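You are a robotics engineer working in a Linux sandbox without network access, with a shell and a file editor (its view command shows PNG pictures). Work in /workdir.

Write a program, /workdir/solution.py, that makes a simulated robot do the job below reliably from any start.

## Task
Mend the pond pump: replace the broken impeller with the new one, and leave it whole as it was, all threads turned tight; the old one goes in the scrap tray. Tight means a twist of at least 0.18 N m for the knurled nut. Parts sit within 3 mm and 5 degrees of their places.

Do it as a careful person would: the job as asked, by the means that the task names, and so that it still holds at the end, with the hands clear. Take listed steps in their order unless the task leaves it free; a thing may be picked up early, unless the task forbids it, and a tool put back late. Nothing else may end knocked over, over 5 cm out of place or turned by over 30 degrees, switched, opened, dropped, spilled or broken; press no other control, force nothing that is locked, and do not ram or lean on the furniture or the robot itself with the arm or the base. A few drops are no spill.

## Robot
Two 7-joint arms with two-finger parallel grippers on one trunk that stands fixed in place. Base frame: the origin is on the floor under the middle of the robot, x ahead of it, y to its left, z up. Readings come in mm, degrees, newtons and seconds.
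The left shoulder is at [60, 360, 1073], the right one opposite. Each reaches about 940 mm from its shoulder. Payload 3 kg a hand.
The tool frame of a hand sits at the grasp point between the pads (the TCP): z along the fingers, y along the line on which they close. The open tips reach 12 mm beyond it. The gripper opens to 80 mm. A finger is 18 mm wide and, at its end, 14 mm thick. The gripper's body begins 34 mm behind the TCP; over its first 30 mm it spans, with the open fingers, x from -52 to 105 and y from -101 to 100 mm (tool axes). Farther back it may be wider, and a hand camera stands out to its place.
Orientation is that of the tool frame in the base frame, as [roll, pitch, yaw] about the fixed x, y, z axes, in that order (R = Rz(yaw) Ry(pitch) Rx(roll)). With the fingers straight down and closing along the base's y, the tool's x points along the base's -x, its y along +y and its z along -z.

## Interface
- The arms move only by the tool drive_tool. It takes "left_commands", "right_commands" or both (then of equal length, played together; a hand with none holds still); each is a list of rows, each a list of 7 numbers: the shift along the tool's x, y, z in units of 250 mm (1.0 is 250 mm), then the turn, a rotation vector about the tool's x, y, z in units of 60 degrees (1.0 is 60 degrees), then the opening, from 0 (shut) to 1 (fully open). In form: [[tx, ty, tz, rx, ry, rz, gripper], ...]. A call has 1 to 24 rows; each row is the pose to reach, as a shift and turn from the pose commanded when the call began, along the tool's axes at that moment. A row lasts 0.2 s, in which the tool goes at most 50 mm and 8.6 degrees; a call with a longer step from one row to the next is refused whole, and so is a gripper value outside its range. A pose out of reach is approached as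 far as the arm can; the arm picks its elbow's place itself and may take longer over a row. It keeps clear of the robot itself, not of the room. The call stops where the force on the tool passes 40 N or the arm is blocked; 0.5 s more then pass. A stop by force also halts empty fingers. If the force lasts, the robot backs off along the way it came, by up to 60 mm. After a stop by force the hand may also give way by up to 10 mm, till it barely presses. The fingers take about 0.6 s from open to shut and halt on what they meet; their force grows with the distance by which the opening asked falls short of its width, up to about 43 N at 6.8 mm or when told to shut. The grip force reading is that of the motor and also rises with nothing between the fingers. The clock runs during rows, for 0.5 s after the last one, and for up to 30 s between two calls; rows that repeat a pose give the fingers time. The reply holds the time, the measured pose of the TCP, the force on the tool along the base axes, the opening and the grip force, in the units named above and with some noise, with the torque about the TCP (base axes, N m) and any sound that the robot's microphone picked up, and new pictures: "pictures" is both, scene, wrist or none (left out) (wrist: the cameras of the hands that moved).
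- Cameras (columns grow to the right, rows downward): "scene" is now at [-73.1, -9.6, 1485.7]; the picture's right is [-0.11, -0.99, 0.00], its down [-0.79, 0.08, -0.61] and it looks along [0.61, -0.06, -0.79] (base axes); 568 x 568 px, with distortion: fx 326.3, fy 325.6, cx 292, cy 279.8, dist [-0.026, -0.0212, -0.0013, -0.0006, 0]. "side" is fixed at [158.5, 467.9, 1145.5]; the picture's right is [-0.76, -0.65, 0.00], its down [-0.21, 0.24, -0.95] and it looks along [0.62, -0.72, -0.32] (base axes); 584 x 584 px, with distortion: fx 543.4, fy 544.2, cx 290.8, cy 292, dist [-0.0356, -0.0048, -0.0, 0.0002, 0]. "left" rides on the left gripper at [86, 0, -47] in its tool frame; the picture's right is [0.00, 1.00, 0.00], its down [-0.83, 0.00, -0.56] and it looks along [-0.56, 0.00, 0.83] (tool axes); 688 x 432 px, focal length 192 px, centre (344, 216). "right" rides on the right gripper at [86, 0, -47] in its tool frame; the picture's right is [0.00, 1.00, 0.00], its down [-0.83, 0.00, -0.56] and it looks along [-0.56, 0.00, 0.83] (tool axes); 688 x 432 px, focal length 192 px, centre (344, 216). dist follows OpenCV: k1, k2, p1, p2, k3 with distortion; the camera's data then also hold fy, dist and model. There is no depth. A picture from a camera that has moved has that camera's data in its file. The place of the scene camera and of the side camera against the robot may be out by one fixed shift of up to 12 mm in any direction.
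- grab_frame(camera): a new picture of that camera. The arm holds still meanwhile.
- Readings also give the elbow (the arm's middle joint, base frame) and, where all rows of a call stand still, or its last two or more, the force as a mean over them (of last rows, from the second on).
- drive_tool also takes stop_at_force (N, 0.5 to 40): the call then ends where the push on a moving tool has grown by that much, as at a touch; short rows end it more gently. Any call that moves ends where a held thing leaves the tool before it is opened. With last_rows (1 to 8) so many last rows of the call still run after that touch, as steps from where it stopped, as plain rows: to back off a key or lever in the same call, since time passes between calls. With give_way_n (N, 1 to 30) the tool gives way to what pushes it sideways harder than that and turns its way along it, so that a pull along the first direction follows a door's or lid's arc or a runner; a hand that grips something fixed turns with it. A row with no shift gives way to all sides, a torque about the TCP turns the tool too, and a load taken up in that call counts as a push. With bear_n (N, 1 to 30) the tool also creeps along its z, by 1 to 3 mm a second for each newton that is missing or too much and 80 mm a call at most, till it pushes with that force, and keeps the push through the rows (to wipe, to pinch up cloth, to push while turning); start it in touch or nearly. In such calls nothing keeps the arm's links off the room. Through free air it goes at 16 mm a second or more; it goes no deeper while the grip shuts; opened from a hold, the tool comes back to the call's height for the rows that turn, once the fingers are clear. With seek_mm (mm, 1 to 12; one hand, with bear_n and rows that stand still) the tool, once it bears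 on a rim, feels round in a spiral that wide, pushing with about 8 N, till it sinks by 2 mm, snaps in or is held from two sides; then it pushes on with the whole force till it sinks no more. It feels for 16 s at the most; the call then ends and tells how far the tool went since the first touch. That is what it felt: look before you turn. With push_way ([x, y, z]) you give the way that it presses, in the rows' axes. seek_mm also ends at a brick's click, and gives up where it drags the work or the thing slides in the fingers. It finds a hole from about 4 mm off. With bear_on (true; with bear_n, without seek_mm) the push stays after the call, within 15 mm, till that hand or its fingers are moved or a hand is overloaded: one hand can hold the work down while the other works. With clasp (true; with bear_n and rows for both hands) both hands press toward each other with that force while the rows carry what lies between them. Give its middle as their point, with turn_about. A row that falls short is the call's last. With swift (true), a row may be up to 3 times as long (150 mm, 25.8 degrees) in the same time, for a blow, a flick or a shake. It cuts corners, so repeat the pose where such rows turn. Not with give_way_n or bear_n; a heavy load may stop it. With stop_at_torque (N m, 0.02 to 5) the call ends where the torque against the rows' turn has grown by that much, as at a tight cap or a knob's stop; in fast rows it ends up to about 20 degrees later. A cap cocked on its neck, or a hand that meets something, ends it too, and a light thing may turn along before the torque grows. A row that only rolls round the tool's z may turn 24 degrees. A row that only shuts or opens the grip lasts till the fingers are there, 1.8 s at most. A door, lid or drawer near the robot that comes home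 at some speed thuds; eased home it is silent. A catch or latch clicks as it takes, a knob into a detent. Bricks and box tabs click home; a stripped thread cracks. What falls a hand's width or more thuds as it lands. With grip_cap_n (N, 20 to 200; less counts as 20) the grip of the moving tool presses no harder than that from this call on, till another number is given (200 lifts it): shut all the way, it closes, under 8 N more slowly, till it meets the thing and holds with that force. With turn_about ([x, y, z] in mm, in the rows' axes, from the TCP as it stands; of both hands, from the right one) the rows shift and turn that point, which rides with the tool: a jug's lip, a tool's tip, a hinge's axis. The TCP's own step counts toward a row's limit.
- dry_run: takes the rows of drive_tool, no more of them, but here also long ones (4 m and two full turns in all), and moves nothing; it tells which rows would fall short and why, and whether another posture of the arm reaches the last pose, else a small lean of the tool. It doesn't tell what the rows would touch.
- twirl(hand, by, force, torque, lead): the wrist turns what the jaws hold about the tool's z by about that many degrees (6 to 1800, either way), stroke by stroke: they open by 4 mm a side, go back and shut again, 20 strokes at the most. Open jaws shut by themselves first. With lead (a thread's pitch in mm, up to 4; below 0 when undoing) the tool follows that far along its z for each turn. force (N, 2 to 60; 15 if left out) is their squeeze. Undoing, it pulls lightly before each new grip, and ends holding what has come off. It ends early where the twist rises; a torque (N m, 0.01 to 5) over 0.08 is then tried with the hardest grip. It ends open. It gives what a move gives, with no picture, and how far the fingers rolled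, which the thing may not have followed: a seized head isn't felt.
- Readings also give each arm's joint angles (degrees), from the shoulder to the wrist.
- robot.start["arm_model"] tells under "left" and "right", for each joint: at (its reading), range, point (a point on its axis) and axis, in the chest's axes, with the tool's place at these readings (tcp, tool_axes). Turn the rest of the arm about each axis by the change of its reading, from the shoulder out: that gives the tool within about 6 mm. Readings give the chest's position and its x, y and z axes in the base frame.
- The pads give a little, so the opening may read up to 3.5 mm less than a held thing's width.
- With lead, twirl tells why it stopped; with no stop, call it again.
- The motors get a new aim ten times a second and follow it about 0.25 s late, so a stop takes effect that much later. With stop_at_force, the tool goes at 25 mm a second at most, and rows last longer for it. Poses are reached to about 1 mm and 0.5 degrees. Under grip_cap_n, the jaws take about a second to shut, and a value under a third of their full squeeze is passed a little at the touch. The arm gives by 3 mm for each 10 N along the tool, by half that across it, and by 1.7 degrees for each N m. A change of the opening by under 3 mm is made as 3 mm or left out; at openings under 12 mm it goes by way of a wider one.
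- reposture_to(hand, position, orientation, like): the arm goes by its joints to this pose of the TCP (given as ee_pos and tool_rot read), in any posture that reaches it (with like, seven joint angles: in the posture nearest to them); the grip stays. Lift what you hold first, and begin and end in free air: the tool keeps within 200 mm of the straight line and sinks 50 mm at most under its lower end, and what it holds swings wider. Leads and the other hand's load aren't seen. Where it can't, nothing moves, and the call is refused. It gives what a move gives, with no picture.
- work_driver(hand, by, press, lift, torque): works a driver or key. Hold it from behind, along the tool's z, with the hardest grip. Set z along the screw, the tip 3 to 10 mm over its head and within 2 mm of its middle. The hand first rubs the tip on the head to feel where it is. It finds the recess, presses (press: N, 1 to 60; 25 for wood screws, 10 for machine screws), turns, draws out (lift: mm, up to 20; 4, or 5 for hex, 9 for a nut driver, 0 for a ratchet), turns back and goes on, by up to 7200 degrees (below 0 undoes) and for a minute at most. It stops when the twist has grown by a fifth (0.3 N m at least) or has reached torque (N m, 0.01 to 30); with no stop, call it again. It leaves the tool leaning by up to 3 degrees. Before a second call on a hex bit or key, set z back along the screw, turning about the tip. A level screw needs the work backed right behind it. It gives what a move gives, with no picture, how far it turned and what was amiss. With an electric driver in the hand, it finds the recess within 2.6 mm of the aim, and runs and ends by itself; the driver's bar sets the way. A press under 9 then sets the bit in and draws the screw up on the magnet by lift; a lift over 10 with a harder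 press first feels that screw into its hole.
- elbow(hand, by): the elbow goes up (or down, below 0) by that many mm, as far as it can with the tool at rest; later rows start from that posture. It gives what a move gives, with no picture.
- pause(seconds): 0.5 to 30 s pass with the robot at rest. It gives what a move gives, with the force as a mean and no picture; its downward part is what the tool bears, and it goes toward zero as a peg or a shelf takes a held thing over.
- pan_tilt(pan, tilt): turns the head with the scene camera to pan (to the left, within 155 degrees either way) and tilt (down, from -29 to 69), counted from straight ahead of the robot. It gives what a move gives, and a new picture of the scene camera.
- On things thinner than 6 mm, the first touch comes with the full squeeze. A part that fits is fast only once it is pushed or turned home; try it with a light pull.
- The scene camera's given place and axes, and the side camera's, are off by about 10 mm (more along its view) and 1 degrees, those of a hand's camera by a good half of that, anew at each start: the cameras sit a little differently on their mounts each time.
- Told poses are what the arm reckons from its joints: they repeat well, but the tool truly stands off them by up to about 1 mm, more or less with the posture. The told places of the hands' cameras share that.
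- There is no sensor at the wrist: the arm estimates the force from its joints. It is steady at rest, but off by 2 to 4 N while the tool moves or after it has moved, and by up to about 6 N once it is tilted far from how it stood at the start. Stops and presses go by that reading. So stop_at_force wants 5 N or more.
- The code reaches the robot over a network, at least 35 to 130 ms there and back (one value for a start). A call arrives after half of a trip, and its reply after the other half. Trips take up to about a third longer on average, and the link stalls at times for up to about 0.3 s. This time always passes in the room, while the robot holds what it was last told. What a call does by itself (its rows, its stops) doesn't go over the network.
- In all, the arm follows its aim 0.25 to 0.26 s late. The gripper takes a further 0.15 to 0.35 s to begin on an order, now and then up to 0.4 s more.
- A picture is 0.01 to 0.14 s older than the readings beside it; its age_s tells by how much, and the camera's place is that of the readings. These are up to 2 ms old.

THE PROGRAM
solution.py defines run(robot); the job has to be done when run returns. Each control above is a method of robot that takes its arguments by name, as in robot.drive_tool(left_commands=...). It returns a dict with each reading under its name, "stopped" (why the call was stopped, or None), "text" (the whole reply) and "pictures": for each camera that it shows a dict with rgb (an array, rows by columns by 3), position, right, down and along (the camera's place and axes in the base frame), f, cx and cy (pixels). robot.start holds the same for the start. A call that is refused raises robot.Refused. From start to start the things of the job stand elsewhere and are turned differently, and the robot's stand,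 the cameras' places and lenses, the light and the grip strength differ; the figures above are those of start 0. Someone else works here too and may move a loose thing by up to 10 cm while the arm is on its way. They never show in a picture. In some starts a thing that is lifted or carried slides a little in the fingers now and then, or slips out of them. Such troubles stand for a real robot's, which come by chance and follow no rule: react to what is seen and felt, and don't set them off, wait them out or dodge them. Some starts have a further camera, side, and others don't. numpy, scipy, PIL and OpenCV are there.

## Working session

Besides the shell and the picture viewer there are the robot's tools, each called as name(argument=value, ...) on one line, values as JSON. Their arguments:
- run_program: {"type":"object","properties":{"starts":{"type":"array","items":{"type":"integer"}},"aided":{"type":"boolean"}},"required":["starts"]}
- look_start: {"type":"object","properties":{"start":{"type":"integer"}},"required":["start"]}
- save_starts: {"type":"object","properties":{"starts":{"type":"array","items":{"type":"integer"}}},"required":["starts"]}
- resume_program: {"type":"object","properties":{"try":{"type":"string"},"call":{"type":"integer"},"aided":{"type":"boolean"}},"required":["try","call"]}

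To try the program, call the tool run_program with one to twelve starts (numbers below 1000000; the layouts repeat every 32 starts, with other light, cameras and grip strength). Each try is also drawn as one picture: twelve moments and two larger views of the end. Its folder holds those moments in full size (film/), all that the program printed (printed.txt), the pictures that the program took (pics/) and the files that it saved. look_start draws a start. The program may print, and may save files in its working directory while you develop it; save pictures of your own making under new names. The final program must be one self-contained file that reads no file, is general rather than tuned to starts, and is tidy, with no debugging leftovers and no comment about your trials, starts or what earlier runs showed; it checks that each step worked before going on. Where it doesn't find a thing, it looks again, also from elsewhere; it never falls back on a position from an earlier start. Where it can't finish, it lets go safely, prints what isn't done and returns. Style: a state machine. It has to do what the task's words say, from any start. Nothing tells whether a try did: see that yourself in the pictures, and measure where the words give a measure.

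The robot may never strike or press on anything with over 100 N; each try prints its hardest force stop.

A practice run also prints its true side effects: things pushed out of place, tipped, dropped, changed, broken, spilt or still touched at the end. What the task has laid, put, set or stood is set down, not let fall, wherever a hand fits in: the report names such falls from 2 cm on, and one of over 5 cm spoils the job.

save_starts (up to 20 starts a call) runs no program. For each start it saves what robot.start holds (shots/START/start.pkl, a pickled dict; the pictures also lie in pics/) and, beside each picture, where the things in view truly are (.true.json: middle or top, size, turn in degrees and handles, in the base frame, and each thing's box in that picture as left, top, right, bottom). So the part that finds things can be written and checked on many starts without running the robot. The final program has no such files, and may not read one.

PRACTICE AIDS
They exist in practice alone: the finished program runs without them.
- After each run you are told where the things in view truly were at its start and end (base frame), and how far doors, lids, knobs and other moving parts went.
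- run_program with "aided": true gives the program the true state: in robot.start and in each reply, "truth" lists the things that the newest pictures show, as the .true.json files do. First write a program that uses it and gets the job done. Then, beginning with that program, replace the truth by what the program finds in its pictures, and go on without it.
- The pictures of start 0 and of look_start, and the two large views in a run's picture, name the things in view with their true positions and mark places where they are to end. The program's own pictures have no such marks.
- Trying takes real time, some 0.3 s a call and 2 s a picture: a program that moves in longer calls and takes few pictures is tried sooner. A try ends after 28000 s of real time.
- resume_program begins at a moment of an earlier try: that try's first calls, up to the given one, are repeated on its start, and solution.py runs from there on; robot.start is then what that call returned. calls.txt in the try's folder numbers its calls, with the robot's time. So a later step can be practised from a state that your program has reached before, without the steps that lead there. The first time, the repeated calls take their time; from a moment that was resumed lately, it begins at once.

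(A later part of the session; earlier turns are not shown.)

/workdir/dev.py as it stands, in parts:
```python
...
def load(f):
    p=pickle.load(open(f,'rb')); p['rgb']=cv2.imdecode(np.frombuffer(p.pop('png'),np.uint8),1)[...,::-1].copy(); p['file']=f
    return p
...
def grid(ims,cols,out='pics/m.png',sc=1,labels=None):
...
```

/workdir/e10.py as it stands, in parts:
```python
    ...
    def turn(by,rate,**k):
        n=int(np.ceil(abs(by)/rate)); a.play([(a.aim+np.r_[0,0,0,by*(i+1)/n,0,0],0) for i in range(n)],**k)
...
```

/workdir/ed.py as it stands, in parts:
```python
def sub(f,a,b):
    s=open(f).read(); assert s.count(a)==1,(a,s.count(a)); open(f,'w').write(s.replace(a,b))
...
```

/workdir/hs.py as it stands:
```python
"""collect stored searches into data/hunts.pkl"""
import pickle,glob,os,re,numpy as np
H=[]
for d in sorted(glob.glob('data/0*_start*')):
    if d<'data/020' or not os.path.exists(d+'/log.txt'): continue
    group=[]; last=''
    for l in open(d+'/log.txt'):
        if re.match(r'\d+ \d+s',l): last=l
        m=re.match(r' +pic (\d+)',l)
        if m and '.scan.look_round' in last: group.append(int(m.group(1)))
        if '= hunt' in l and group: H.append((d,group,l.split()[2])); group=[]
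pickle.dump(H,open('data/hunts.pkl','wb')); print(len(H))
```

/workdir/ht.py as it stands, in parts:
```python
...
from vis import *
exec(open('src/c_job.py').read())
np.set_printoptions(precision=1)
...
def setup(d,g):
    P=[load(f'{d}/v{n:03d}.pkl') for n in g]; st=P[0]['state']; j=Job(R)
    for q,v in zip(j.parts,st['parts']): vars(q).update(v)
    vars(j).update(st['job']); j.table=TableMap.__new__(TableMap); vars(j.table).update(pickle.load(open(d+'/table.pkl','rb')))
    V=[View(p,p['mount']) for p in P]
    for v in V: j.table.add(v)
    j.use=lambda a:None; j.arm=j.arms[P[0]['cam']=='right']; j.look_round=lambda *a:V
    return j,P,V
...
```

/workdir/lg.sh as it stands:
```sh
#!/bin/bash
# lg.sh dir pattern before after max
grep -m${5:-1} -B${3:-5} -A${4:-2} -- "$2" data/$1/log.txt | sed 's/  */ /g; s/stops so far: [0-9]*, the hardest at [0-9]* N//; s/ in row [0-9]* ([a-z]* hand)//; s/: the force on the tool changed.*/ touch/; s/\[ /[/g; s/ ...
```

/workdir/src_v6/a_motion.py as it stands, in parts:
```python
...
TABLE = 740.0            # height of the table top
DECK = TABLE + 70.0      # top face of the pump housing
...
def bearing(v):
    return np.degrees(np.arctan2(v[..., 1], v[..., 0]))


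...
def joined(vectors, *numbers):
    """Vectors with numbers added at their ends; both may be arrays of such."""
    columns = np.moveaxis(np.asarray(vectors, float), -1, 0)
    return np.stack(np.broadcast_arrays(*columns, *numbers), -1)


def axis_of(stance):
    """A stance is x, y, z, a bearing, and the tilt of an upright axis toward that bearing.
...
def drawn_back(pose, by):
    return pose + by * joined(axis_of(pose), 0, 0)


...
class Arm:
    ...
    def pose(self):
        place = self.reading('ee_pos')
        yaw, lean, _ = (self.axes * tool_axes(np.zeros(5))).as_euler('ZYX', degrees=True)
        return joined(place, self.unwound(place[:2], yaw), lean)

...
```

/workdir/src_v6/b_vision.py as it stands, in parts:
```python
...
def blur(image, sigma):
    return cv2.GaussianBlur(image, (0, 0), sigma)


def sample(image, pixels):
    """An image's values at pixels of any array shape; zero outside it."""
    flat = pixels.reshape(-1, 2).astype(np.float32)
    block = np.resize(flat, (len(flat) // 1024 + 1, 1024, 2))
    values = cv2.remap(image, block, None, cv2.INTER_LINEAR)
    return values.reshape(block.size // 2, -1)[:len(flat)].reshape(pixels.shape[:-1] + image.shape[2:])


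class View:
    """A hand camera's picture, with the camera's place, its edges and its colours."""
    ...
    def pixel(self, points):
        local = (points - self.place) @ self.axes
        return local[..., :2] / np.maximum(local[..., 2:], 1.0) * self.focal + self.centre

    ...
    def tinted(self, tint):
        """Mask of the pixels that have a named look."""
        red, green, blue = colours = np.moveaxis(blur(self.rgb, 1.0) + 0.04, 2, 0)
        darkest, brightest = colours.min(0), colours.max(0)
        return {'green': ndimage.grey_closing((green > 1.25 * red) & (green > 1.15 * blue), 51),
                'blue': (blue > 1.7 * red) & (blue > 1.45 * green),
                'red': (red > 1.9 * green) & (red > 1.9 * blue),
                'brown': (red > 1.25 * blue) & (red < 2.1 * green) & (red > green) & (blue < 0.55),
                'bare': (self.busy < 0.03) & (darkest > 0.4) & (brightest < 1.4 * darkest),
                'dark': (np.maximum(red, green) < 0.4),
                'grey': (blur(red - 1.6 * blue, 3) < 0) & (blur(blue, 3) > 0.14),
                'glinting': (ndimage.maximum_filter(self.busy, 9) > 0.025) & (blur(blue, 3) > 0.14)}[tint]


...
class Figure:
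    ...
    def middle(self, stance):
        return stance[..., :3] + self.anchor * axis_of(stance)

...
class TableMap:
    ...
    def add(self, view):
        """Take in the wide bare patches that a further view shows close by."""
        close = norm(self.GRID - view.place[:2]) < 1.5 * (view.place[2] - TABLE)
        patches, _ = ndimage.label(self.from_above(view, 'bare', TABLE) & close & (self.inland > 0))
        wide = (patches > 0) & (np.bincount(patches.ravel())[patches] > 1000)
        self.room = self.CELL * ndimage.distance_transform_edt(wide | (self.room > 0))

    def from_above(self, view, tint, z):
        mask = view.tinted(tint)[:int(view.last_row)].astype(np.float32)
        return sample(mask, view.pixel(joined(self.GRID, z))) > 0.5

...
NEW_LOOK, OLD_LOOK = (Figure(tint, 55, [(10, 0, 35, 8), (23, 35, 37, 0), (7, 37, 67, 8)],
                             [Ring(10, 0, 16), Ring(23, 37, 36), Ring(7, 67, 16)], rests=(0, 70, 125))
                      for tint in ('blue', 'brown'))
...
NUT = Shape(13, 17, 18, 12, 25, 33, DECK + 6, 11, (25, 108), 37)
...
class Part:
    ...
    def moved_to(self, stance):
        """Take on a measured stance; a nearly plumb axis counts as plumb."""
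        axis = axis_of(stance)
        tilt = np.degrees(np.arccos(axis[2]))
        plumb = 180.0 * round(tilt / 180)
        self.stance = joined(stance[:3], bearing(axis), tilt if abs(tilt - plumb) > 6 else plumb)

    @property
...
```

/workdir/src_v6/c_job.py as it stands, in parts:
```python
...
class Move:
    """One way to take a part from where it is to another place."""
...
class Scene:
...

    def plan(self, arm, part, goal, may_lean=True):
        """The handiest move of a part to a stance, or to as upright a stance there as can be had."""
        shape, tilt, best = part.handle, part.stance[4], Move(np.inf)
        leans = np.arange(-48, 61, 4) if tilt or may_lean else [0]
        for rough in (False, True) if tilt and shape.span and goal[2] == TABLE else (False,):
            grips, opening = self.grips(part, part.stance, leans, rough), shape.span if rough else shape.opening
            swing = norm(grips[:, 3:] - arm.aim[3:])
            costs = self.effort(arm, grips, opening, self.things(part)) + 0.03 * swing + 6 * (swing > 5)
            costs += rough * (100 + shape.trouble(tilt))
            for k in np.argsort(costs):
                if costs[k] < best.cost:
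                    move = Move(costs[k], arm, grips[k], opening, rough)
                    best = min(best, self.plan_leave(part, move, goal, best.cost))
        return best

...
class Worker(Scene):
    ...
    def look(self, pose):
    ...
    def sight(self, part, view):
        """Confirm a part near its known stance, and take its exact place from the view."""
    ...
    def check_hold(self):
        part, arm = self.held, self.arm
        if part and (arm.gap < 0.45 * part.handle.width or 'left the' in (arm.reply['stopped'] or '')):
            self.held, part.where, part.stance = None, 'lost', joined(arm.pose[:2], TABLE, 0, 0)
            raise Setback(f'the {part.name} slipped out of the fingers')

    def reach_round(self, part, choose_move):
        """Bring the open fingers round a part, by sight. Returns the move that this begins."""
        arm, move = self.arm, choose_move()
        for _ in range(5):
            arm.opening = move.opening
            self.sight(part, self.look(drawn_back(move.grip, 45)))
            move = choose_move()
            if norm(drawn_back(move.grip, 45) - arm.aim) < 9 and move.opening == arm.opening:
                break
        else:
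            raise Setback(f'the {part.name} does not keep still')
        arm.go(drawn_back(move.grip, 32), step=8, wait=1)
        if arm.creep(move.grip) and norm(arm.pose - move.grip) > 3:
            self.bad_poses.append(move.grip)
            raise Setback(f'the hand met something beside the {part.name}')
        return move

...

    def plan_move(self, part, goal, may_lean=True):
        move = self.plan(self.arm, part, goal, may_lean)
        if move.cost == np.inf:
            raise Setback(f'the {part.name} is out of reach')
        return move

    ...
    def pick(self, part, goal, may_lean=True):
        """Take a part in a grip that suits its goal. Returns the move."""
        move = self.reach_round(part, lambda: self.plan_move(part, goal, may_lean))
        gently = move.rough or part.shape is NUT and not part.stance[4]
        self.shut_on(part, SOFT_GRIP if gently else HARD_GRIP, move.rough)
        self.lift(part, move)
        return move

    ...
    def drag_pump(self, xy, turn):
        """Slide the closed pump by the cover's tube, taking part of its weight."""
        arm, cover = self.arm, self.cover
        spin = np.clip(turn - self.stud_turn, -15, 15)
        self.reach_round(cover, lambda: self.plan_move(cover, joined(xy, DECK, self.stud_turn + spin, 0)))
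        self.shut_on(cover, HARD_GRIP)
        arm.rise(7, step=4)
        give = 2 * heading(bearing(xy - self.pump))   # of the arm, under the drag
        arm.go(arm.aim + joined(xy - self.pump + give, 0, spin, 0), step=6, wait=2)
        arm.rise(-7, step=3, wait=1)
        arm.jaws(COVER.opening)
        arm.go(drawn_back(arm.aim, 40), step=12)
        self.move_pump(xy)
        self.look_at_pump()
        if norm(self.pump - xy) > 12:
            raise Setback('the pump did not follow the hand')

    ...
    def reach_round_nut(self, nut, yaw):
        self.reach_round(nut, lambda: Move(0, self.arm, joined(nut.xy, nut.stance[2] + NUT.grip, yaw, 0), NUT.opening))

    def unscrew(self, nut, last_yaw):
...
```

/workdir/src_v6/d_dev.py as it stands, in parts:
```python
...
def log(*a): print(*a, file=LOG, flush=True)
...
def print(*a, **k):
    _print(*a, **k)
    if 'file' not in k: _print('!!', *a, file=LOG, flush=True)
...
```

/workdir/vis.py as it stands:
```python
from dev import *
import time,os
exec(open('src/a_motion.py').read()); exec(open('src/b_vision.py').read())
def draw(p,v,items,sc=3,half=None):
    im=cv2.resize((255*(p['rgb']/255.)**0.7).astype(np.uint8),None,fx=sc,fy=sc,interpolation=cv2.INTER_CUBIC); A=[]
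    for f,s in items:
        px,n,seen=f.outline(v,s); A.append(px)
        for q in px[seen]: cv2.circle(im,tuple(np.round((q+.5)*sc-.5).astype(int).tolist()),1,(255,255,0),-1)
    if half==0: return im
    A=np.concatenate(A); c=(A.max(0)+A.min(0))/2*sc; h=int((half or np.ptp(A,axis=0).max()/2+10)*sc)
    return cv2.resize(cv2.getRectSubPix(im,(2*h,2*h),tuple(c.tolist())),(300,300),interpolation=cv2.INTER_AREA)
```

```bash
cd /workdir && cat > /tmp/flip.py <<'E'
import sys; sys.path.insert(0,'/workdir')
from ht import *
j,P,V=setup('data/035_start3000',[32])
j.fitter=j.arms[1]; a=j.arm
goal=np.array([690,76,740,0,0.])
for dx in (-2,-1,0,1,2):
  row=[]
  for dy in (-2,0,2,4):
    a.aim=np.array([880.1,145.6,841.6,-15,-36.])
    j.new.stance=np.array([904.4+dx,135.8+dy,740,0,0])
    m=j.plan(a,j.new,goal); row.append(f'{m.cost:.0f} {m.grip[3:]}')
  print(dx,row)
E
python3 /tmp/flip.py; W=220 ./lg.sh 033_start2029 "INJECT drop" 3 50
```

```text
-2 ['73 [-15. -36.]', '73 [-15. -36.]', '73 [-15. -36.]', '73 [-15. -36.]']
-1 ['73 [-15. -36.]', '73 [-15. -36.]', '73 [-15. -36.]', '73 [-15. -36.]']
0 ['108 [-15. -40.]', '73 [-15. -36.]', '73 [-15. -36.]', '73 [-15. -36.]']
1 ['108 [-15. -40.]', '108 [-15. -40.]', '108 [-15. -40.]', '73 [-15. -36.]']
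2 ['108 [-15. -40.]', '108 [-15. -40.]', '108 [-15. -40.]', '108 [-15. -40.]']
176 413s l old_out.pick.lift.rise [709.1 95.4 845.6 -49.9 0.2] F [2.2 0.3 -1.3] T -0.1 g 13.1
177 414s l old_out.pick.lift.rise [709.3 95.4 873.6 -49.9 0.2] F [0.9 -0.6 -0.4] T -0.1 g 13.1
178 416s l old_out.put.bring_over.travel [709 95.2 903.6 -49.9 0.2] F [1.6 -0.3 0.8] T -0.19 g 23.2
INJECT drop broken impeller [709 95.2 903.6 -49.9 0.2]
!! Trying to put the broken impeller in the tray: the broken impeller slipped out of the fingers.
179 417s l free_hand.jaws [709 95.3 903.5 -49.9 0.2] F [1.5 -0.3 0.7] T -0.19 g 31.1
180 418s l free_hand [709.2 95.6 939 -49.9 0.2] F [-0.8 0.3 0.6] T -0.01 g 31.1
181 419s l tidy_up.locate.scan.look_round.look.travel [709.3 95.8 940.4 -72.1 -0.1] F [-0.3 -1.2 0.8] T -0.04 g 79.7
 pic 25 broken impeller [698, 85, 821] y-82 t32
182 422s l tidy_up.locate.scan.look_round.look.travel [709.1 95.3 940.3 28 0.1] F [0.7 0.1 0.] T -0.14 g 79.7
 pic 26 knurled nut [666, 324, 748] y-104 t0
 = find brown 0.50[747.2 98.2 771.6 16.8 70.] 0.49[760.1 90.5 749.6 17.5 70.] 0.43[748.4 57.8 806.2 259.5 125.]
 = find brown 0.74[750.2 207.6 806.2 53.7 125.] 0.55[682.9 68.3 854.2 53.9 125.] 0.52[786.7 107.8 806.2 14.7 125.]
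 = hunt brown 0.53[800.8 111.7 790.6 11 131.8] 0.52[801.5 111.7 789.8 10.5 132.2] 0.52[751.6 95.1 766.8 15.8 76.3]
183 432s l tidy_up.locate.examine.scan.look_round.look.travel [811.3 128.6 877.4 58.1 -0.1] F [1.3 0.1 1.] T -0.39 g 79.7 cpu 9.0
 pic 27 
184 435s l tidy_up.locate.examine.scan.look_round.look.travel [811.9 129.1 876.7 -62.1 -0.2] F [1.1 -1 1.3] T -0.14 g 79.7
 pic 28 
185 438s l tidy_up.locate.examine.scan.look_round.look.travel [811.1 128.3 877.1 -181.8 0.2] F [0.8 0 0.6] T -0.24 g 79.7
 pic 29 
 = find brown 0.33[785.5 72.8 806.2 76 125.] 0.32[806.5 170.9 784.2 281.5 125.] 0.30[790.1 86.5 784.2 79.2 125.]
 = find brown 0.46[794.4 128.1 806.2 281.1 125.] 0.38[798.9 113.7 784.2 283.5 125.] 0.37[779.9 124.9 806.2 329.1 125.]
 = find brown 0.46[836.6 122.9 854.2 157.4 125.] 0.46[843.4 118.7 854.2 239.3 125.] 0.40[835.1 128.2 854.2 240 125.]
 = hunt brown 0.30[742.9 113.5 772.7 3.6 74.8] 0.30[795.8 121.9 797.1 285.8 128.6] 0.29[811.4 116.4 820.7 235.8 119.9]
 = examine broken impeller False lost [709 95.2 740 0 0.]
186 447s l tidy_up.locate.examine.scan.look_round.look.travel [802.9 110.2 864.5 -183.6 0.2] F [-0.3 1.9 1.1] T -0.08 g 79.7 cpu 7.8
 pic 30 
187 449s l tidy_up.locate.examine.scan.look_round.look.travel [803.2 110.3 864.2 -63.6 -0.1] F [-0.2 -1 1.1] T -0.36 g 79.7
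 pic 31 
188 452s l tidy_up.locate.examine.scan.look_round.look.travel [803.2 109.8 864.3 56 0.2] F [0.5 0.5 0.7] T -0.21 g 79.7
 pic 32 
 = find brown 0.49[836.1 110.9 854.2 156.9 125.] 0.40[725.5 106.6 806.2 35.5 125.] 0.40[843.8 107.3 854.2 231.4 125.]
 = find brown 0.43[777.8 113.1 784.2 283.2 125.] 0.39[776.6 124.5 806.2 280.4 125.] 0.39[731.6 77.5 784.2 1.7 125.]
 = find brown 0.38[782.9 99.7 806.2 27.1 125.] 0.37[803.7 73.5 749.6 105 70.] 0.33[813.4 175.8 784.2 279.6 125.]
 = hunt brown 0.32[730.3 105.9 811 35.4 125.7] 0.31[746.5 115.8 768.3 1 68.1] 0.29[727.3 114.2 807.5 24.6 129.6]
 = examine broken impeller False lost [709 95.2 740 0 0.]
189 465s l tidy_up.locate.scan.look_round.look.travel [707.9 95.6 979.7 27.8 0.2] F [-0.1 1.5 2.1] T -0.05 g 79.7 cpu 11.4
 pic 33 
190 467s l tidy_up.locate.scan.look_round.look.travel [708.6 95 980.5 -72.4 -0.1] F [-0.4 -0.3 0.5] T -0.11 g 79.7
 pic 34 
 = find brown 0.63[779.4 250.1 806.2 53.4 125.] 0.52[736.1 354.4 806.2 62.9 125.] 0.52[727.9 330.5 806.2 77.7 125.]
 = find brown 0.58[941.9 146.1 806.2 24.9 125.] 0.56[609.5 -51.4 854.2 261.5 125.] 0.53[848.9 -38.9 806.2 315.2 125.]
 = hunt brown 0.46[686.4 69.2 852 57.7 126.4] 0.44[686.6 69.2 851.8 57.2 126.4] 0.35[721.2 309.4 823.2 82.9 122.6]
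191 478s l tidy_up.locate.examine.scan.look_round.look.travel [710.2 106.7 925.8 -186.3 0.] F [0.2 0.1 0.6] T -0.1 g 79.7 cpu 8.8
 pic 35 
192 481s l tidy_up.locate.examine.scan.look_round.look.travel [710.5 106.3 926.3 -66 -0.3] F [0.2 0.8 2.3] T -0.27 g 79.7
 pic 36 
193 483s l tidy_up.locate.examine.scan.look_round.look.travel [710.3 106.2 925.7 53.8 0.] F [-0.1 -0.8 0.] T -0.17 g 79.7
 pic 37 
 = find brown 0.55[742.3 80.1 854.2 132.9 125.] 0.47[708.6 121.5 854.2 203.5 125.] 0.41[708.7 107.1 762 0 0.]
 = find brown 0.46[698.7 115.6 810 0 0.] 0.46[711 121.7 854.2 300.3 125.] 0.45[687.5 131.8 854.2 316.7 125.]
 = find brown 0.49[674.6 69.6 854.2 29 125.] 0.48[676.1 68.2 854.2 33.5 125.] 0.44[684.6 84.4 854.2 36.5 125.]
 = hunt brown 0.39[680.7 70.1 847.5 30 130.4] 0.33[708.4 106.5 757.9 0 0.] 0.33[704.8 97.6 773.5 0 0.]
 = examine broken impeller False lost [709 95.2 740 0 0.]
```

```bash
cd /workdir && cat > /tmp/v.py <<'E'
import sys; sys.path.insert(0,'/workdir')
from ht import *
d=sys.argv[1]; g=eval(sys.argv[2]); c=np.array(eval(sys.argv[3]),float); half=int(sys.argv[4])
ims=[]
for n in g:
    p=load(f'data/{d}/v{n:03d}.pkl'); v=View(p,p['mount']); q=v.pixel(c)
    im=(255*(p['rgb']/255.)**0.6).astype(np.uint8)
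    ims.append(cv2.resize(cv2.getRectSubPix(im,(2*half,2*half),tuple(q.tolist())),(400,400),interpolation=cv2.INTER_CUBIC))
grid(ims,3,labels=g)
E
python3 /tmp/v.py 033_start2029 "[25,26,33,35,36,37]" "[698,85,821]" 100
```

```text
(no output)
```

View /workdir/pics/m.png

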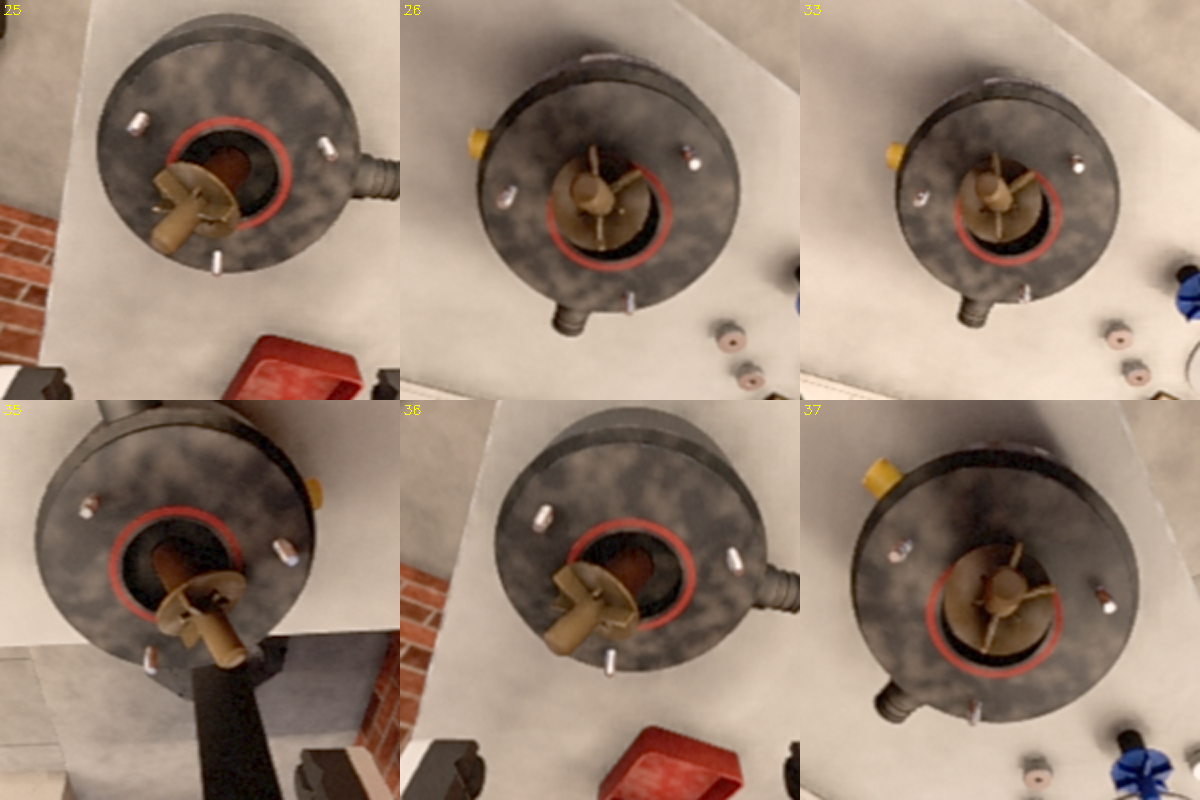

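```bash
cd /workdir && python3 hs.py && cat ed.py && (time timeout 550 python3 ht.py "t in ('brown','blue') and '033_start2029' in d and g[0] in (25,33,35)")
```

```text
1474
def sub(f,a,b):
    s=open(f).read(); assert s.count(a)==1,(a,s.count(a)); open(f,'w').write(s.replace(a,b))
def between(f,a,b,new):
    s=open(f).read(); assert s.count(a)==1,(a,s.count(a)); i=s.index(a); j=s.index(b,i+len(a)); open(f,'w').write(s[:i]+new+s[j:])
033_start2029 25x2 brown 8s 0.53 [825.7 116.6 767.9] t132 | err 141.8 t32 next 0.45 BAD [698.0, 85.0, 821.0]
033_start2029 33x2 brown 7s 0.48 [782.4 105.2 774.1] t74 | err 98.6 t32 next 0.46 BAD [698.0, 85.0, 821.0]
033_start2029 35x3 brown 9s 0.34 [703.1 83. 825.5] t130 | err 7.1 t32 next 0.30 BAD [698.0, 85.0, 821.0]
real	0m16.627s
user	0m23.959s
sys	0m0.697s
```

```bash
cd /workdir && python3 - <<'E'
import pickle,collections
H=pickle.load(open('data/hunts.pkl','rb'))
c=collections.Counter((d[5:],t) for d,g,t in H)
print({k:v for k,v in c.items() if k[1]=='brown'})
print({k:v for k,v in c.items() if k[1]=='blue' and v>2})
print({k:v for k,v in c.items() if k[1] in('dark','green')})
E
```

```text
{('020_start13', 'brown'): 3, ('020_start33', 'brown'): 7, ('020_start37', 'brown'): 2, ('020_start58', 'brown'): 2, ('020_start62', 'brown'): 3, ('021_start66', 'brown'): 6, ('021_start74', 'brown'): 5, ('021_start75', 'brown'): 9, ('021_start76', 'brown'): 4, ('021_start78', 'brown'): 2, ('021_start81', 'brown'): 3, ('021_start82', 'brown'): 2, ('021_start83', 'brown'): 4, ('021_start84', 'brown'): 115, ('022_start116', 'brown'): 2, ('023_start1025', 'brown'): 3, ('024_start131', 'brown'): 3, ('024_start138', 'brown'): 2, ('024_start141', 'brown'): 3, ('024_start143', 'brown'): 2, ('024_start156', 'brown'): 2, ('024_start74', 'brown'): 4, ('024_start82',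 'brown'): 2, ('024_start84', 'brown'): 2, ('031_start2005', 'brown'): 2, ('032_start2012', 'brown'): 2, ('032_start2014', 'brown'): 2, ('032_start2019', 'brown'): 2, ('032_start2020', 'brown'): 2, ('032_start2021', 'brown'): 6, ('032_start2022', 'brown'): 17, ('032_start2023', 'brown'): 5, ('033_start2012', 'brown'): 2, ('033_start2025', 'brown'): 2, ('033_start2026', 'brown'): 3, ('033_start2027', 'brown'): 2, ('033_start2028', 'brown'): 2, ('033_start2029', 'brown'): 103}
{('020_start13', 'blue'): 5, ('020_start25', 'blue'): 4, ('020_start37', 'blue'): 5, ('020_start39', 'blue'): 5, ('020_start40', 'blue'): 6, ('020_start43', 'blue'): 5, ('020_start51', 'blue'): 5, ('020_start58', 'blue'): 4, ('020_start62', 'blue'): 6, ('021_start72', 'blue'): 3, ('021_start74', 'blue'): 5, ('021_start76', 'blue'): 4, ('021_start78', 'blue'): 6, ('021_start82', 'blue'): 5, ('021_start86', 'blue'): 5, ('021_start91', 'blue'): 3, ('022_start105', 'blue'): 3, ('022_start106', 'blue'): 5, ('022_start117', 'blue'): 4, ('022_start120', 'blue'): 3, ('022_start124', 'blue'): 3, ('022_start125', 'blue'): 3, ('022_start127', 'blue'): 3, ('022_start99', 'blue'): 3, ('023_start1000', 'blue'): 3, ('023_start1001', 'blue'): 3, ('023_start1014', 'blue'): 3, ('023_start1019', 'blue'): 3, ('023_start1024', 'blue'): 3, ('024_start133', 'blue'): 4, ('024_start134', 'blue'): 5, ('024_start138', 'blue'): 6, ('024_start156', 'blue'): 9, ('024_start74', 'blue'): 6, ('024_start82', 'blue'): 11, ('031_start2000', 'blue'): 3, ('031_start2004', 'blue'): 5, ('031_start2005', 'blue'): 4, ('031_start2006', 'blue'): 3, ('031_start2008', 'blue'): 3, ('031_start2011', 'blue'): 3, ('032_start2014', 'blue'): 4, ('032_start2015', 'blue'): 4, ('032_start2016', 'blue'): 3, ('032_start2017', 'blue'): 4, ('032_start2019',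 'blue'): 5, ('032_start2020', 'blue'): 7, ('032_start2021', 'blue'): 4, ('032_start2023', 'blue'): 3, ('033_start2013', 'blue'): 3, ('033_start2024', 'blue'): 37, ('033_start2025', 'blue'): 3, ('033_start2026', 'blue'): 4, ('033_start2027', 'blue'): 4, ('033_start2028', 'blue'): 5, ('033_start2030', 'blue'): 4, ('033_start2031', 'blue'): 3, ('033_start2037', 'blue'): 5, ('033_start2040', 'blue'): 6, ('035_start3000', 'blue'): 3, ('035_start3011', 'blue'): 3, ('035_start3014', 'blue'): 6, ('035_start3015', 'blue'): 5, ('035_start3016', 'blue'): 3, ('035_start3017', 'blue'): 3}
{('020_start33', 'dark'): 3, ('020_start37', 'dark'): 3, ('020_start39', 'green'): 2, ('020_start43', 'green'): 2, ('021_start72', 'dark'): 3, ('021_start74', 'green'): 2, ('021_start81', 'green'): 4, ('021_start86', 'green'): 3, ('021_start91', 'green'): 3, ('021_start91', 'dark'): 3, ('022_start119', 'green'): 2, ('024_start131', 'green'): 2, ('024_start134', 'green'): 3, ('024_start143', 'dark'): 3, ('024_start143', 'green'): 2, ('024_start151', 'green'): 2, ('024_start156', 'dark'): 3, ('025_start131', 'green'): 2, ('026_start131', 'green'): 18, ('027_start131', 'green'): 7, ('028_start131', 'green'): 3, ('029_start131', 'green'): 3, ('030_start131', 'green'): 7, ('032_start2012', 'green'): 14, ('032_start2013', 'green'): 2, ('032_start2014', 'dark'): 3, ('032_start2015', 'dark'): 3, ('032_start2015', 'green'): 2, ('032_start2017', 'green'): 2, ('032_start2018', 'dark'): 3, ('032_start2018', 'green'): 3, ('032_start2019', 'green'): 4, ('032_start2021', 'dark'): 2, ('032_start2023', 'green'): 2, ('033_start2012', 'green'): 7, ('033_start2013', 'green'): 11, ('033_start2027', 'dark'): 2, ('033_start2030', 'green'): 2, ('033_start2031', 'green'): 2, ('033_start2037', 'green'): 5, ('033_start2040',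 'green'): 161, ('033_start2040', 'dark'): 2, ('035_start3002', 'dark'): 3, ('035_start3015', 'dark'): 2, ('035_start3016', 'green'): 2, ('035_start3020', 'dark'): 3}
```

```bash
cd /workdir && (timeout 2400 python3 ht.py "t in ('brown','blue') and d[5:8] in ('020','021','024','032','033') and not (('021_start84' in d or '033_start2029' in d or '033_start2024' in d) and g[0]>45) and not (t=='blue' and g[0]<18)" > /tmp/base_imp.txt 2>&1 &) ; cat > /tmp/col.py <<'E'
import sys; sys.path.insert(0,'/workdir')
from ht import *
H=[h for h in pickle.load(open('data/hunts.pkl','rb')) if h[2]=='brown' and len(h[1])==3]
done=set()
for d,g,t in H:
    if d in done: continue
    L=open(d+'/log.txt').read().split('\n')
    k=[i for i,l in enumerate(L) if l.strip().startswith(f'pic {g[-1]} ') or l.strip()==f'pic {g[-1]}'][0]
    e=[l for l in L[k:k+8] if '= examine' in l]
    if not e or 'True' not in e[0]: continue
    done.add(d)
    st=np.array(e[0].split('[')[1].strip(' ]').split(),float)
    out=[]
    for n in g:
        p=load(f'{d}/v{n:03d}.pkl'); v=View(p,p['mount']); c=sample(blur(v.rgb,1.0)+0.04,v.pixel(OLD_LOOK.middle(st)))
        out.append(f'{c[0]:.2f} rb{c[0]/c[2]:.2f} rg{c[0]/c[1]:.2f} gb{c[1]/c[2]:.2f}')
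    print(d[5:],int(st[4]),' | '.join(out))
for n in (25,26,35):
    p=load(f'data/033_start2029/v{n:03d}.pkl'); v=View(p,p['mount'])
    for pt in ([690,78,839],[750,95,810],[709,140,810],[670,110,810]):
        c=sample(blur(v.rgb,1.0)+0.04,v.pixel(np.array(pt,float))); print(n,pt,f'{c[0]:.2f} rb{c[0]/c[2]:.2f} rg{c[0]/c[1]:.2f} gb{c[1]/c[2]:.2f}')
E
python3 /tmp/col.py
```

```text
020_start13 71 0.33 rb2.72 rg1.46 gb1.87 | 0.40 rb2.58 rg1.41 gb1.82 | 0.54 rb2.07 rg1.31 gb1.58
020_start33 70 0.47 rb2.21 rg1.35 gb1.64 | 0.42 rb2.32 rg1.37 gb1.70 | 0.41 rb2.96 rg1.50 gb1.97
020_start37 0 0.15 rb2.94 rg2.06 gb1.43 | 0.54 rb2.01 rg1.32 gb1.53 | 0.19 rb3.10 rg1.78 gb1.75
020_start58 69 0.28 rb3.20 rg1.61 gb1.98 | 0.27 rb3.41 rg1.76 gb1.94 | 0.61 rb2.16 rg1.35 gb1.60
020_start62 0 0.22 rb1.89 rg1.38 gb1.37 | 0.28 rb2.27 rg1.32 gb1.71 | 0.21 rb3.51 rg2.06 gb1.71
021_start66 0 0.21 rb3.12 rg1.78 gb1.75 | 0.56 rb1.74 rg1.25 gb1.40 | 0.17 rb2.49 rg1.64 gb1.51
021_start74 0 0.42 rb2.46 rg1.36 gb1.81 | 0.15 rb2.84 rg2.12 gb1.34 | 0.16 rb3.10 rg1.91 gb1.62
021_start75 0 0.22 rb2.99 rg1.73 gb1.73 | 0.63 rb1.71 rg1.26 gb1.36 | 0.23 rb2.86 rg1.63 gb1.75
021_start76 0 0.27 rb2.26 rg1.52 gb1.48 | 0.17 rb2.20 rg1.54 gb1.43 | 0.67 rb1.68 rg1.23 gb1.36
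021_start78 70 0.38 rb2.73 rg1.43 gb1.90 | 0.28 rb3.45 rg1.72 gb2.01 | 0.56 rb2.40 rg1.37 gb1.75
021_start81 0 0.35 rb2.61 rg1.40 gb1.86 | 0.51 rb2.54 rg1.40 gb1.81 | 0.13 rb2.65 rg2.09 gb1.27
021_start82 0 0.18 rb3.17 rg2.08 gb1.52 | 0.20 rb2.84 rg1.91 gb1.49 | 0.55 rb2.01 rg1.30 gb1.55
021_start83 0 0.32 rb2.66 rg1.49 gb1.78 | 0.50 rb2.11 rg1.32 gb1.60 | 0.25 rb3.56 rg1.74 gb2.05
021_start84 69 0.29 rb2.75 rg1.49 gb1.85 | 0.23 rb3.03 rg1.71 gb1.77 | 0.55 rb2.09 rg1.32 gb1.58
022_start116 70 0.47 rb2.21 rg1.34 gb1.65 | 0.32 rb2.84 rg1.49 gb1.91 | 0.48 rb2.18 rg1.32 gb1.65
023_start1025 70 0.23 rb3.29 rg1.80 gb1.82 | 0.49 rb2.38 rg1.41 gb1.68 | 0.47 rb2.37 rg1.37 gb1.73
024_start131 0 0.48 rb1.99 rg1.29 gb1.54 | 0.16 rb2.21 rg1.69 gb1.30 | 0.15 rb2.93 rg1.86 gb1.57
024_start138 0 0.11 rb2.20 rg1.78 gb1.23 | 0.50 rb2.25 rg1.35 gb1.67 | 0.14 rb2.77 rg2.03 gb1.36
024_start141 0 0.20 rb3.03 rg1.75 gb1.74 | 0.26 rb2.62 rg1.39 gb1.89 | 0.13 rb2.71 rg1.95 gb1.39
024_start143 0 0.18 rb3.48 rg2.05 gb1.69 | 0.16 rb2.82 rg1.98 gb1.42 | 0.53 rb1.98 rg1.31 gb1.52
024_start156 0 0.13 rb2.48 rg1.75 gb1.41 | 0.40 rb1.87 rg1.26 gb1.48 | 0.16 rb1.98 rg1.46 gb1.35
024_start74 70 0.34 rb2.41 rg1.37 gb1.76 | 0.36 rb2.66 rg1.41 gb1.89 | 0.09 rb1.19 rg1.17 gb1.02
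024_start82 0 0.18 rb3.13 rg2.06 gb1.52 | 0.17 rb3.06 rg2.09 gb1.46 | 0.56 rb1.95 rg1.30 gb1.50
024_start84 0 0.23 rb3.35 rg1.80 gb1.86 | 0.16 rb2.78 rg1.92 gb1.45 | 0.53 rb1.95 rg1.29 gb1.52
031_start2005 70 0.31 rb2.48 rg1.53 gb1.62 | 0.30 rb3.12 rg1.64 gb1.90 | 0.62 rb2.11 rg1.31 gb1.61
032_start2012 70 0.30 rb3.37 rg1.64 gb2.06 | 0.53 rb2.42 rg1.37 gb1.76 | 0.26 rb3.95 rg1.92 gb2.05
032_start2014 0 0.11 rb1.87 rg1.56 gb1.20 | 0.44 rb1.96 rg1.30 gb1.51 | 0.13 rb2.11 rg1.62 gb1.30
032_start2019 0 0.62 rb1.86 rg1.26 gb1.48 | 0.15 rb1.95 rg1.50 gb1.30 | 0.15 rb2.05 rg1.46 gb1.41
032_start2020 129 0.15 rb2.74 rg2.10 gb1.30 | 0.19 rb2.75 rg1.69 gb1.63 | 0.47 rb2.22 rg1.34 gb1.66
032_start2021 0 0.18 rb3.35 rg1.95 gb1.72 | 0.45 rb2.08 rg1.33 gb1.57 | 0.21 rb3.51 rg1.97 gb1.78
032_start2022 71 0.39 rb2.43 rg1.39 gb1.74 | 0.41 rb2.48 rg1.44 gb1.72 | 0.56 rb2.25 rg1.37 gb1.65
032_start2023 69 0.39 rb2.80 rg1.43 gb1.95 | 0.27 rb2.81 rg1.53 gb1.84 | 0.21 rb3.48 rg1.88 gb1.85
033_start2012 69 0.28 rb3.81 rg1.75 gb2.18 | 0.51 rb2.54 rg1.37 gb1.86 | 0.29 rb3.58 rg1.71 gb2.10
033_start2025 0 0.18 rb1.98 rg1.48 gb1.34 | 0.40 rb1.94 rg1.29 gb1.50 | 0.15 rb2.52 rg1.81 gb1.39
033_start2026 0 0.25 rb3.06 rg1.77 gb1.73 | 0.10 rb1.93 rg1.69 gb1.14 | 0.52 rb1.93 rg1.26 gb1.53
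033_start2027 0 0.66 rb1.76 rg1.23 gb1.43 | 0.17 rb2.32 rg1.73 gb1.34 | 0.16 rb3.04 rg2.33 gb1.30
033_start2028 0 0.15 rb2.74 rg1.78 gb1.54 | 0.12 rb2.13 rg1.57 gb1.36 | 0.42 rb2.06 rg1.31 gb1.57
25 [690, 78, 839] 0.53 rb2.37 rg1.37 gb1.73
25 [750, 95, 810] 0.22 rb1.18 rg1.13 gb1.05
25 [709, 140, 810] 0.33 rb1.18 rg1.11 gb1.07
25 [670, 110, 810] 0.15 rb1.21 rg1.14 gb1.07
26 [690, 78, 839] 0.39 rb2.40 rg1.45 gb1.65
26 [750, 95, 810] 0.25 rb1.20 rg1.13 gb1.06
26 [709, 140, 810] 0.41 rb1.17 rg1.09 gb1.07
26 [670, 110, 810] 0.26 rb1.12 rg1.08 gb1.05
35 [690, 78, 839] 0.39 rb3.02 rg1.54 gb1.96
35 [750, 95, 810] 0.18 rb1.21 rg1.12 gb1.08
35 [709, 140, 810] 0.42 rb1.10 rg1.07 gb1.02
35 [670, 110, 810] 0.20 rb1.13 rg1.07 gb1.05
```

```bash
cd /workdir && sleep 560; wc -l /tmp/base_imp.txt; pgrep -f ht.py | wc -l
```

```text
128 /tmp/base_imp.txt
4
```

```bash
cd /workdir && W=200 ./lg.sh 033_start2040 "INJECT drop" 3 45; grep -n "^!!\|INJECT\|=====" data/033_start2040/log.txt | cut -c1-150
```

```text
24 83s r cage_off.pick.lift.rise [656.7 -83.8 914.5 -45.1 -0.3] F [0.2 -0.9 -2.4] T 0.01 g 31.2
25 84s r cage_off.put.bring_over.travel [651.4 -107.4 927.2 -45 -0.3] F [-2.5 -2.1 -1.7] T 0.02 g 31.2
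26 86s r cage_off.put.bring_over.travel [646.3 -130 927.4 -45 -0.3] F [0.1 -1.2 1.7] T 0.12 g 41.3 heard: thud
INJECT drop strainer cage [646.3 -130 927.4 -45 -0.3]
!! Trying to take the cage off: the strainer cage slipped out of the fingers.
27 87s r tidy_up.locate.scan.look_round.look.travel [646.5 -130.2 940.4 -28.7 0.2] F [0.8 -0.9 -2.1] T 0.04 g 80.0
 pic 16 pump cover [657, -83, 826] y-64 t0; knurled nut [680, -129, 824] y-64 t0; knurled nut [685, -41, 824] y-64 t0; knurled nut [606, -80, 824] y-64 t0; strainer cage [648, -433, 42] y-172 t156; br
28 90s r tidy_up.locate.scan.look_round.look.travel [646.9 -130.4 940 71.6 0.] F [-1.3 0 1.5] T -0.11 g 80.0
 pic 17 strainer cage [647, -434, 42] y-173 t156
 = find green 
 = find green 0.22[829 -123.3 884.1 236 156.]
 = hunt green 0.36[862.6 -139.2 853.3 192.8 97.8] 0.26[824.9 -127.5 888.8 238 154.9]
29 95s r tidy_up.locate.examine.scan.look_round.look.travel [807 -152.8 988.2 180.4 -0.1] F [0.6 -1.7 1.7] T -0.01 g 80.0 cpu 2.3
 pic 18 strainer cage [647, -435, 42] y-173 t156
30 97s r tidy_up.locate.examine.scan.look_round.look.travel [806.5 -152.7 988.4 60.5 -0.2] F [1.4 0.2 -0.2] T -0.02 g 80.0
 pic 19 
31 100s r tidy_up.locate.examine.scan.look_round.look.travel [807 -153.2 988.8 -59.2 0.5] F [1 0 0.2] T -0.03 g 80.0
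 pic 20 
 = find green 
 = find green 
 = find green 
 = hunt green 
 = examine strainer cage False lost [646.3 -130 740 0 0.]
32 102s r tidy_up.locate.scan.look_round.look.travel [646.1 -129.8 980.2 -28.6 0.5] F [-0.6 0.1 0.5] T -0.01 g 80.0
 pic 21 
33 104s r tidy_up.locate.scan.look_round.look.travel [646.4 -129.8 980.3 71.3 -0.2] F [-0.2 -1.4 1.3] T 0.02 g 80.0
 pic 22 
 = find green 0.46[936.2 -108 808.7 214.3 90.] 0.45[868.8 -134.7 808.7 12.5 90.] 0.43[932.8 -116.3 814.1 284.3 156.]
 = find green 0.62[977 -263.7 757.8 51.6 15.] 0.62[982.4 -255.4 740 0 0.] 0.54[1003.6 -216.7 757.8 324.4 15.]
 = hunt green 0.59[935.2 -251.4 820.1 289.3 155.9] 0.42[936.3 -107.7 809.1 216.7 84.3] 0.42[948 -251 819.9 351.5 132.1]
34 133s r tidy_up.locate.examine.scan.look_round.look.travel [835.6 -279.5 953.8 170.9 -0.3] F [0.9 1 1.2] T -0.05 g 80.0 cpu 25.2
 pic 23 strainer cage [646, -435, 42] y-173 t156
35 136s r tidy_up.locate.examine.scan.look_round.look.travel [836.6 -279.4 954.9 50.9 0.] F [0.8 -0.9 0.9] T 0.14 g 80.0
 pic 24 
36 138s r tidy_up.locate.examine.scan.look_round.look.travel [836.2 -279.5 954 -68.9 0.2] F [0.7 -1.8 0.1] T 0.04 g 80.0
 pic 25 
 = find green 0.38[883.9 -210.5 808.7 -10.2 90.] 0.35[882.8 -235.7 808.7 0.2 90.] 0.33[945.1 -233 808.7 179 90.]
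 = find green 0.50[965.1 -242.7 779.4 158.5 35.] 0.46[919.5 -192.8 779.4 322.5 35.] 0.46[905.1 -252.5 814.1 39 156.]
 = find green 0.53[926 -221.5 779.4 342.3 35.] 0.48[928.2 -220.4 814.1 302.5 156.] 0.48[917 -258.1 740 0 0.]
 = hunt green 0.31[965.2 -242.1 783.3 149.8 40.9] 0.31[942.3 -236.7 760.3 332.1 14.2] 0.30[940.5 -244.4 812.3 0 180.]
 = examine strainer cage False lost [646.3 -130 740 0 0.]
37 163s r tidy_up.locate.examine.scan.look_round.look.travel [809.9 -158 983.7 -60.3 0.3] F [-0.6 1.8 1.] T 0.14 g 80.0 cpu 23.5
 pic 26 
38 166s r tidy_up.locate.examine.scan.look_round.look.travel [809.8 -158.8 983 59.9 0.] F [0 -2.2 1.6] T -0.01 g 80.0
 pic 27 
39 169s r tidy_up.locate.examine.scan.look_round.look.travel [810 -159.2 983.3 180.1 0.] F [0.5 0.8 0.] T 0.04 g 80.0
 pic 28 
 = find green 0.44[930.5 -97.9 779.4 180 35.] 0.41[912.3 -118.4 814.1 302.8 156.] 0.41[918.1 -125.2 814.1 15.2 156.]
 = find green 0.40[930.2 -130.4 779.4 151 35.] 0.37[910.7 -96 814.1 32.2 156.] 0.36[921.4 -131.4 814.1 77.8 156.]
1:===== survey after call 0
62:===== cage_off after call 18
73:INJECT plan {(6, 'table'), (0, 'pump'), (2, 'table')}
78:INJECT drop strainer cage [ 646.3 -130.   927.4  -45.    -0.3]
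79:!! Trying to take the cage off: the strainer cage slipped out of the fingers.
232:!! Trying to take the cage off: the strainer cage is not to be found.
374:!! Trying to take the cage off: the strainer cage is not to be found.
516:!! Trying to take the cage off: the strainer cage is not to be found.
647:!! Trying to take the cage off: the strainer cage is not to be found.
779:===== cage_off after call 218
780:===== pump_near after call 218
785:===== nuts_off after call 219
838:===== nuts_off after call 263
891:===== nuts_off after call 307
944:===== nuts_off after call 351
945:===== cover_off after call 351
962:===== old_out after call 361
986:===== old_out after call 375
987:===== new_in after call 375
1018:INJECT drop new impeller [ 764.6  107.   849.7 -179.8   39.8]
1019:!! Trying to seat the new impeller: the new impeller slipped out of the fingers.
1041:===== new_in after call 396
1125:===== cover_on after call 444
1144:!! Trying to seat the cover: the pump cover slipped out of the fingers.
1166:===== cover_on after call 459
1200:===== nuts_on after call 477
1213:!! Trying to turn the nuts tight: the knurled nut is not where it was.
1235:===== nuts_on after call 488
1255:INJECT drop knurled nut [ 692.8 -180.3  848.9  108.1   -0.2]
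1256:!! Trying to turn the nuts tight: the knurled nut slipped out of the fingers.
1278:===== nuts_on after call 504
1393:===== nuts_on after call 590
1472:===== nuts_on after call 653
1551:===== nuts_on after call 716
1552:===== pump_back after call 716
1557:===== cage_on after call 717
1558:!! Trying to press the cage on: the strainer cage is out of reach.
1671:!! Trying to press the cage on: the strainer cage is not to be found.
1793:!! Trying to press the cage on: the strainer cage is not to be found.
1904:!! Trying to press the cage on: the strainer cage is not to be found.
2026:!! Trying to press the cage on: the strainer cage is not to be found.
2137:!! Trying to press the cage on: the strainer cage is not to be found.
2248:!! Trying to press the cage on: the strainer cage is not to be found.
2370:!! Trying to press the cage on: the strainer cage is not to be found.
2373:!! Not done: press the cage on
```

```bash
cd /workdir && while pgrep -f "python3 ht.py" >/dev/null; do sleep 5; [ $SECONDS -gt 550 ] && break; done; wc -l /tmp/base_imp.txt; grep -c BAD /tmp/base_imp.txt; grep "BAD\|ERR" /tmp/base_imp.txt
```

```text
132 /tmp/base_imp.txt
2
021_start66 29x3 brown 6s 0.34 [750.4 191.3 824.1] t119 | err 40.7 t0 next 0.16 BAD [747.0, 162.0, 796.0]
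021_start83 32x2 brown 7s 0.47 [715.6 77.3 829.1] t134 | err 16.3 t0 next 0.37 BAD [710.0, 62.0, 830.0]
```

```bash
cd /workdir && tail -5 /tmp/base_imp.txt; pgrep -af ht.py; top -bn1 | head -12; free -g
```

```text
024_start74 41x2 brown 12s 0.78 [576.8 194.6 760.7] t74 | err 1.3 t71 next 0.49
024_start74 43x3 brown 13s 0.85 [577.2 194.3 760.7] t71 | err 0.9 t71 next 0.24
024_start74 53x2 blue 3s 0.72 [752.3 233.8 764.2] t92 | err 1.4 t90 next 0.33
024_start74 55x3 blue 7s 0.57 [751.9 233.5 764.4] t90 | err 1.8 t90 next 0.30
024_start74 59x3 blue 8s 0.78 [830.1 353.6 760.5] t70 | err 1.3 t71 next 0.27
18345 timeout 2400 python3 ht.py t in ('brown','blue') and d[5:8] in ('020','021','024','032','033') and not (('021_start84' in d or '033_start2029' in d or '033_start2024' in d) and g[0]>45) and not (t=='blue' and g[0]<18)
top - 17:28:42 up 20:35,  0 users,  load average: 2.12, 1.95, 1.92
Tasks: 84 total, 3 running, 81 sleep, 0 d-sleep, 0 stopped, 0 zombie
%Cpu(s): 93.0 us,  4.7 sy,  0.0 ni,  0.0 id,  0.0 wa,  0.0 hi,  0.0 si,  2.3 st 
MiB Mem :   3984.7 total,   3057.0 free,    597.5 used,    578.6 buff/cache     
MiB Swap:      0.0 total,      0.0 free,      0.0 used.   3387.2 avail Mem 

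  PID USER      PR  NI    VIRT    RES    SHR S  %CPU  %MEM     TIME+ COMMAND
18354 agent     20   0  539808 159896  21084 R  98.7   3.9   9:28.59 python3.13
18353 agent     20   0  538744 158704  21084 R  88.9   3.9   9:27.13 python3.13
  719 root      20   0   22960  16308   5548 S   4.9   0.4  47:49.45 python3.13
    1 root      10 -10   66488  14604  10036 S   0.0   0.4   7:01.90 process_a+
    2 root      20   0       0      0      0 S   0.0   0.0   0:00.02 kthreadd
               total        used        free      shared  buff/cache   available
Mem:               3           0           2           0           0           3
Swap:              0           0           0
```

```bash
cd /workdir && python3 - <<'E'
from ed import *
b,c='src/b_vision.py','src/c_job.py'
sub(b,"""'brown': (red > 1.25 * blue) & (red < 2.1 * green) & (red > green) & (blue < 0.55),""",
      """'brown': (red > 1.5 * blue) & (green > 1.15 * blue) & (red > green) & (red < 2.2 * green),""")
sub(b,"rests=(0, 70, 125))","rests=(0, 30, 70, 125))")
sub(c,"def plan(self, arm, part, goal, may_lean=True):\n        \"\"\"The handiest move of a part to a stance, or to as upright a stance there as can be had.\"\"\"",
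      "def plan(self, arm, part, goal, may_lean=True, loyalty=6):\n        \"\"\"The handiest move of a part to a stance, or to as upright a stance there as can be had.\n\n        `loyalty` is the cost of turning the hand from how it stands.\n        \"\"\"")
sub(c,"0.03 * swing + 6 * (swing > 5)","0.03 * swing + loyalty * (swing > 5)")
sub(c,"""        for _ in range(5):
            arm.opening = move.opening
            self.sight(part, self.look(drawn_back(move.grip, 45)))
            move = choose_move()
""","""        for loyalty in (20, 60, 150, 300, 600):
            arm.opening = move.opening
            self.sight(part, self.look(drawn_back(move.grip, 45)))
            move = choose_move(loyalty=loyalty)
""")
sub(c,"""    def plan_move(self, part, goal, may_lean=True):
        move = self.plan(self.arm, part, goal, may_lean)""","""    def plan_move(self, part, goal, **options):
        move = self.plan(self.arm, part, goal, **options)""")
sub(c,"lambda: self.plan_move(part, goal, may_lean))","partial(self.plan_move, part, goal, may_lean=may_lean))")
sub(c,"lambda: self.plan_move(cover, joined(xy, DECK, self.stud_turn + spin, 0)))","partial(self.plan_move, cover, joined(xy, DECK, self.stud_turn + spin, 0)))")
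sub(c,"""        self.reach_round(nut, lambda: Move(0, self.arm, joined(nut.xy, nut.stance[2] + NUT.grip, yaw, 0), NUT.opening))
""","""        def from_above(**_):
            return Move(0, self.arm, joined(nut.xy, nut.stance[2] + NUT.grip, yaw, 0), NUT.opening)

        self.reach_round(nut, from_above)
""")
# keep the turn of a part that lands upright
sub(b,'''        """Take on a measured stance; a nearly plumb axis counts as plumb."""
        axis = axis_of(stance)
        tilt = np.degrees(np.arccos(axis[2]))
        plumb = 180.0 * round(tilt / 180)
        self.stance = joined(stance[:3], bearing(axis), tilt if abs(tilt - plumb) > 6 else plumb)
''','''        """Take on a measured stance; a nearly plumb axis counts as plumb, and keeps its turn."""
        axis = axis_of(stance)
        tilt = np.degrees(np.arccos(axis[2]))
        plumb = 180.0 * round(tilt / 180)
        attitude = (bearing(axis), tilt) if abs(tilt - plumb) > 6 else (self.stance[3], plumb)
        self.stance = joined(stance[:3], *attitude)
''')
sub(c,"""            self.held, part.where, part.stance = None, 'lost', joined(arm.pose[:2], TABLE, 0, 0)
""","""            turn = part.stance[3] + arm.pose[3] - self.move.grip[3]
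            self.held, part.where, part.stance = None, 'lost', joined(arm.pose[:2], TABLE, turn, 0)
""")
E
grep -n "plan_move(" src/c_job.py; sleep 500; wc -l /tmp/base_imp.txt;  pgrep -f ht.py | wc -l
```

```text
542:    def plan_move(self, part, goal, **options):
651:            self.travel(drawn_back(self.plan_move(part, part.stance).grip, 32))
891:                move = self.plan_move(nut, self.free_spot(nut), may_lean=False)
239 /tmp/base_imp.txt
0
```

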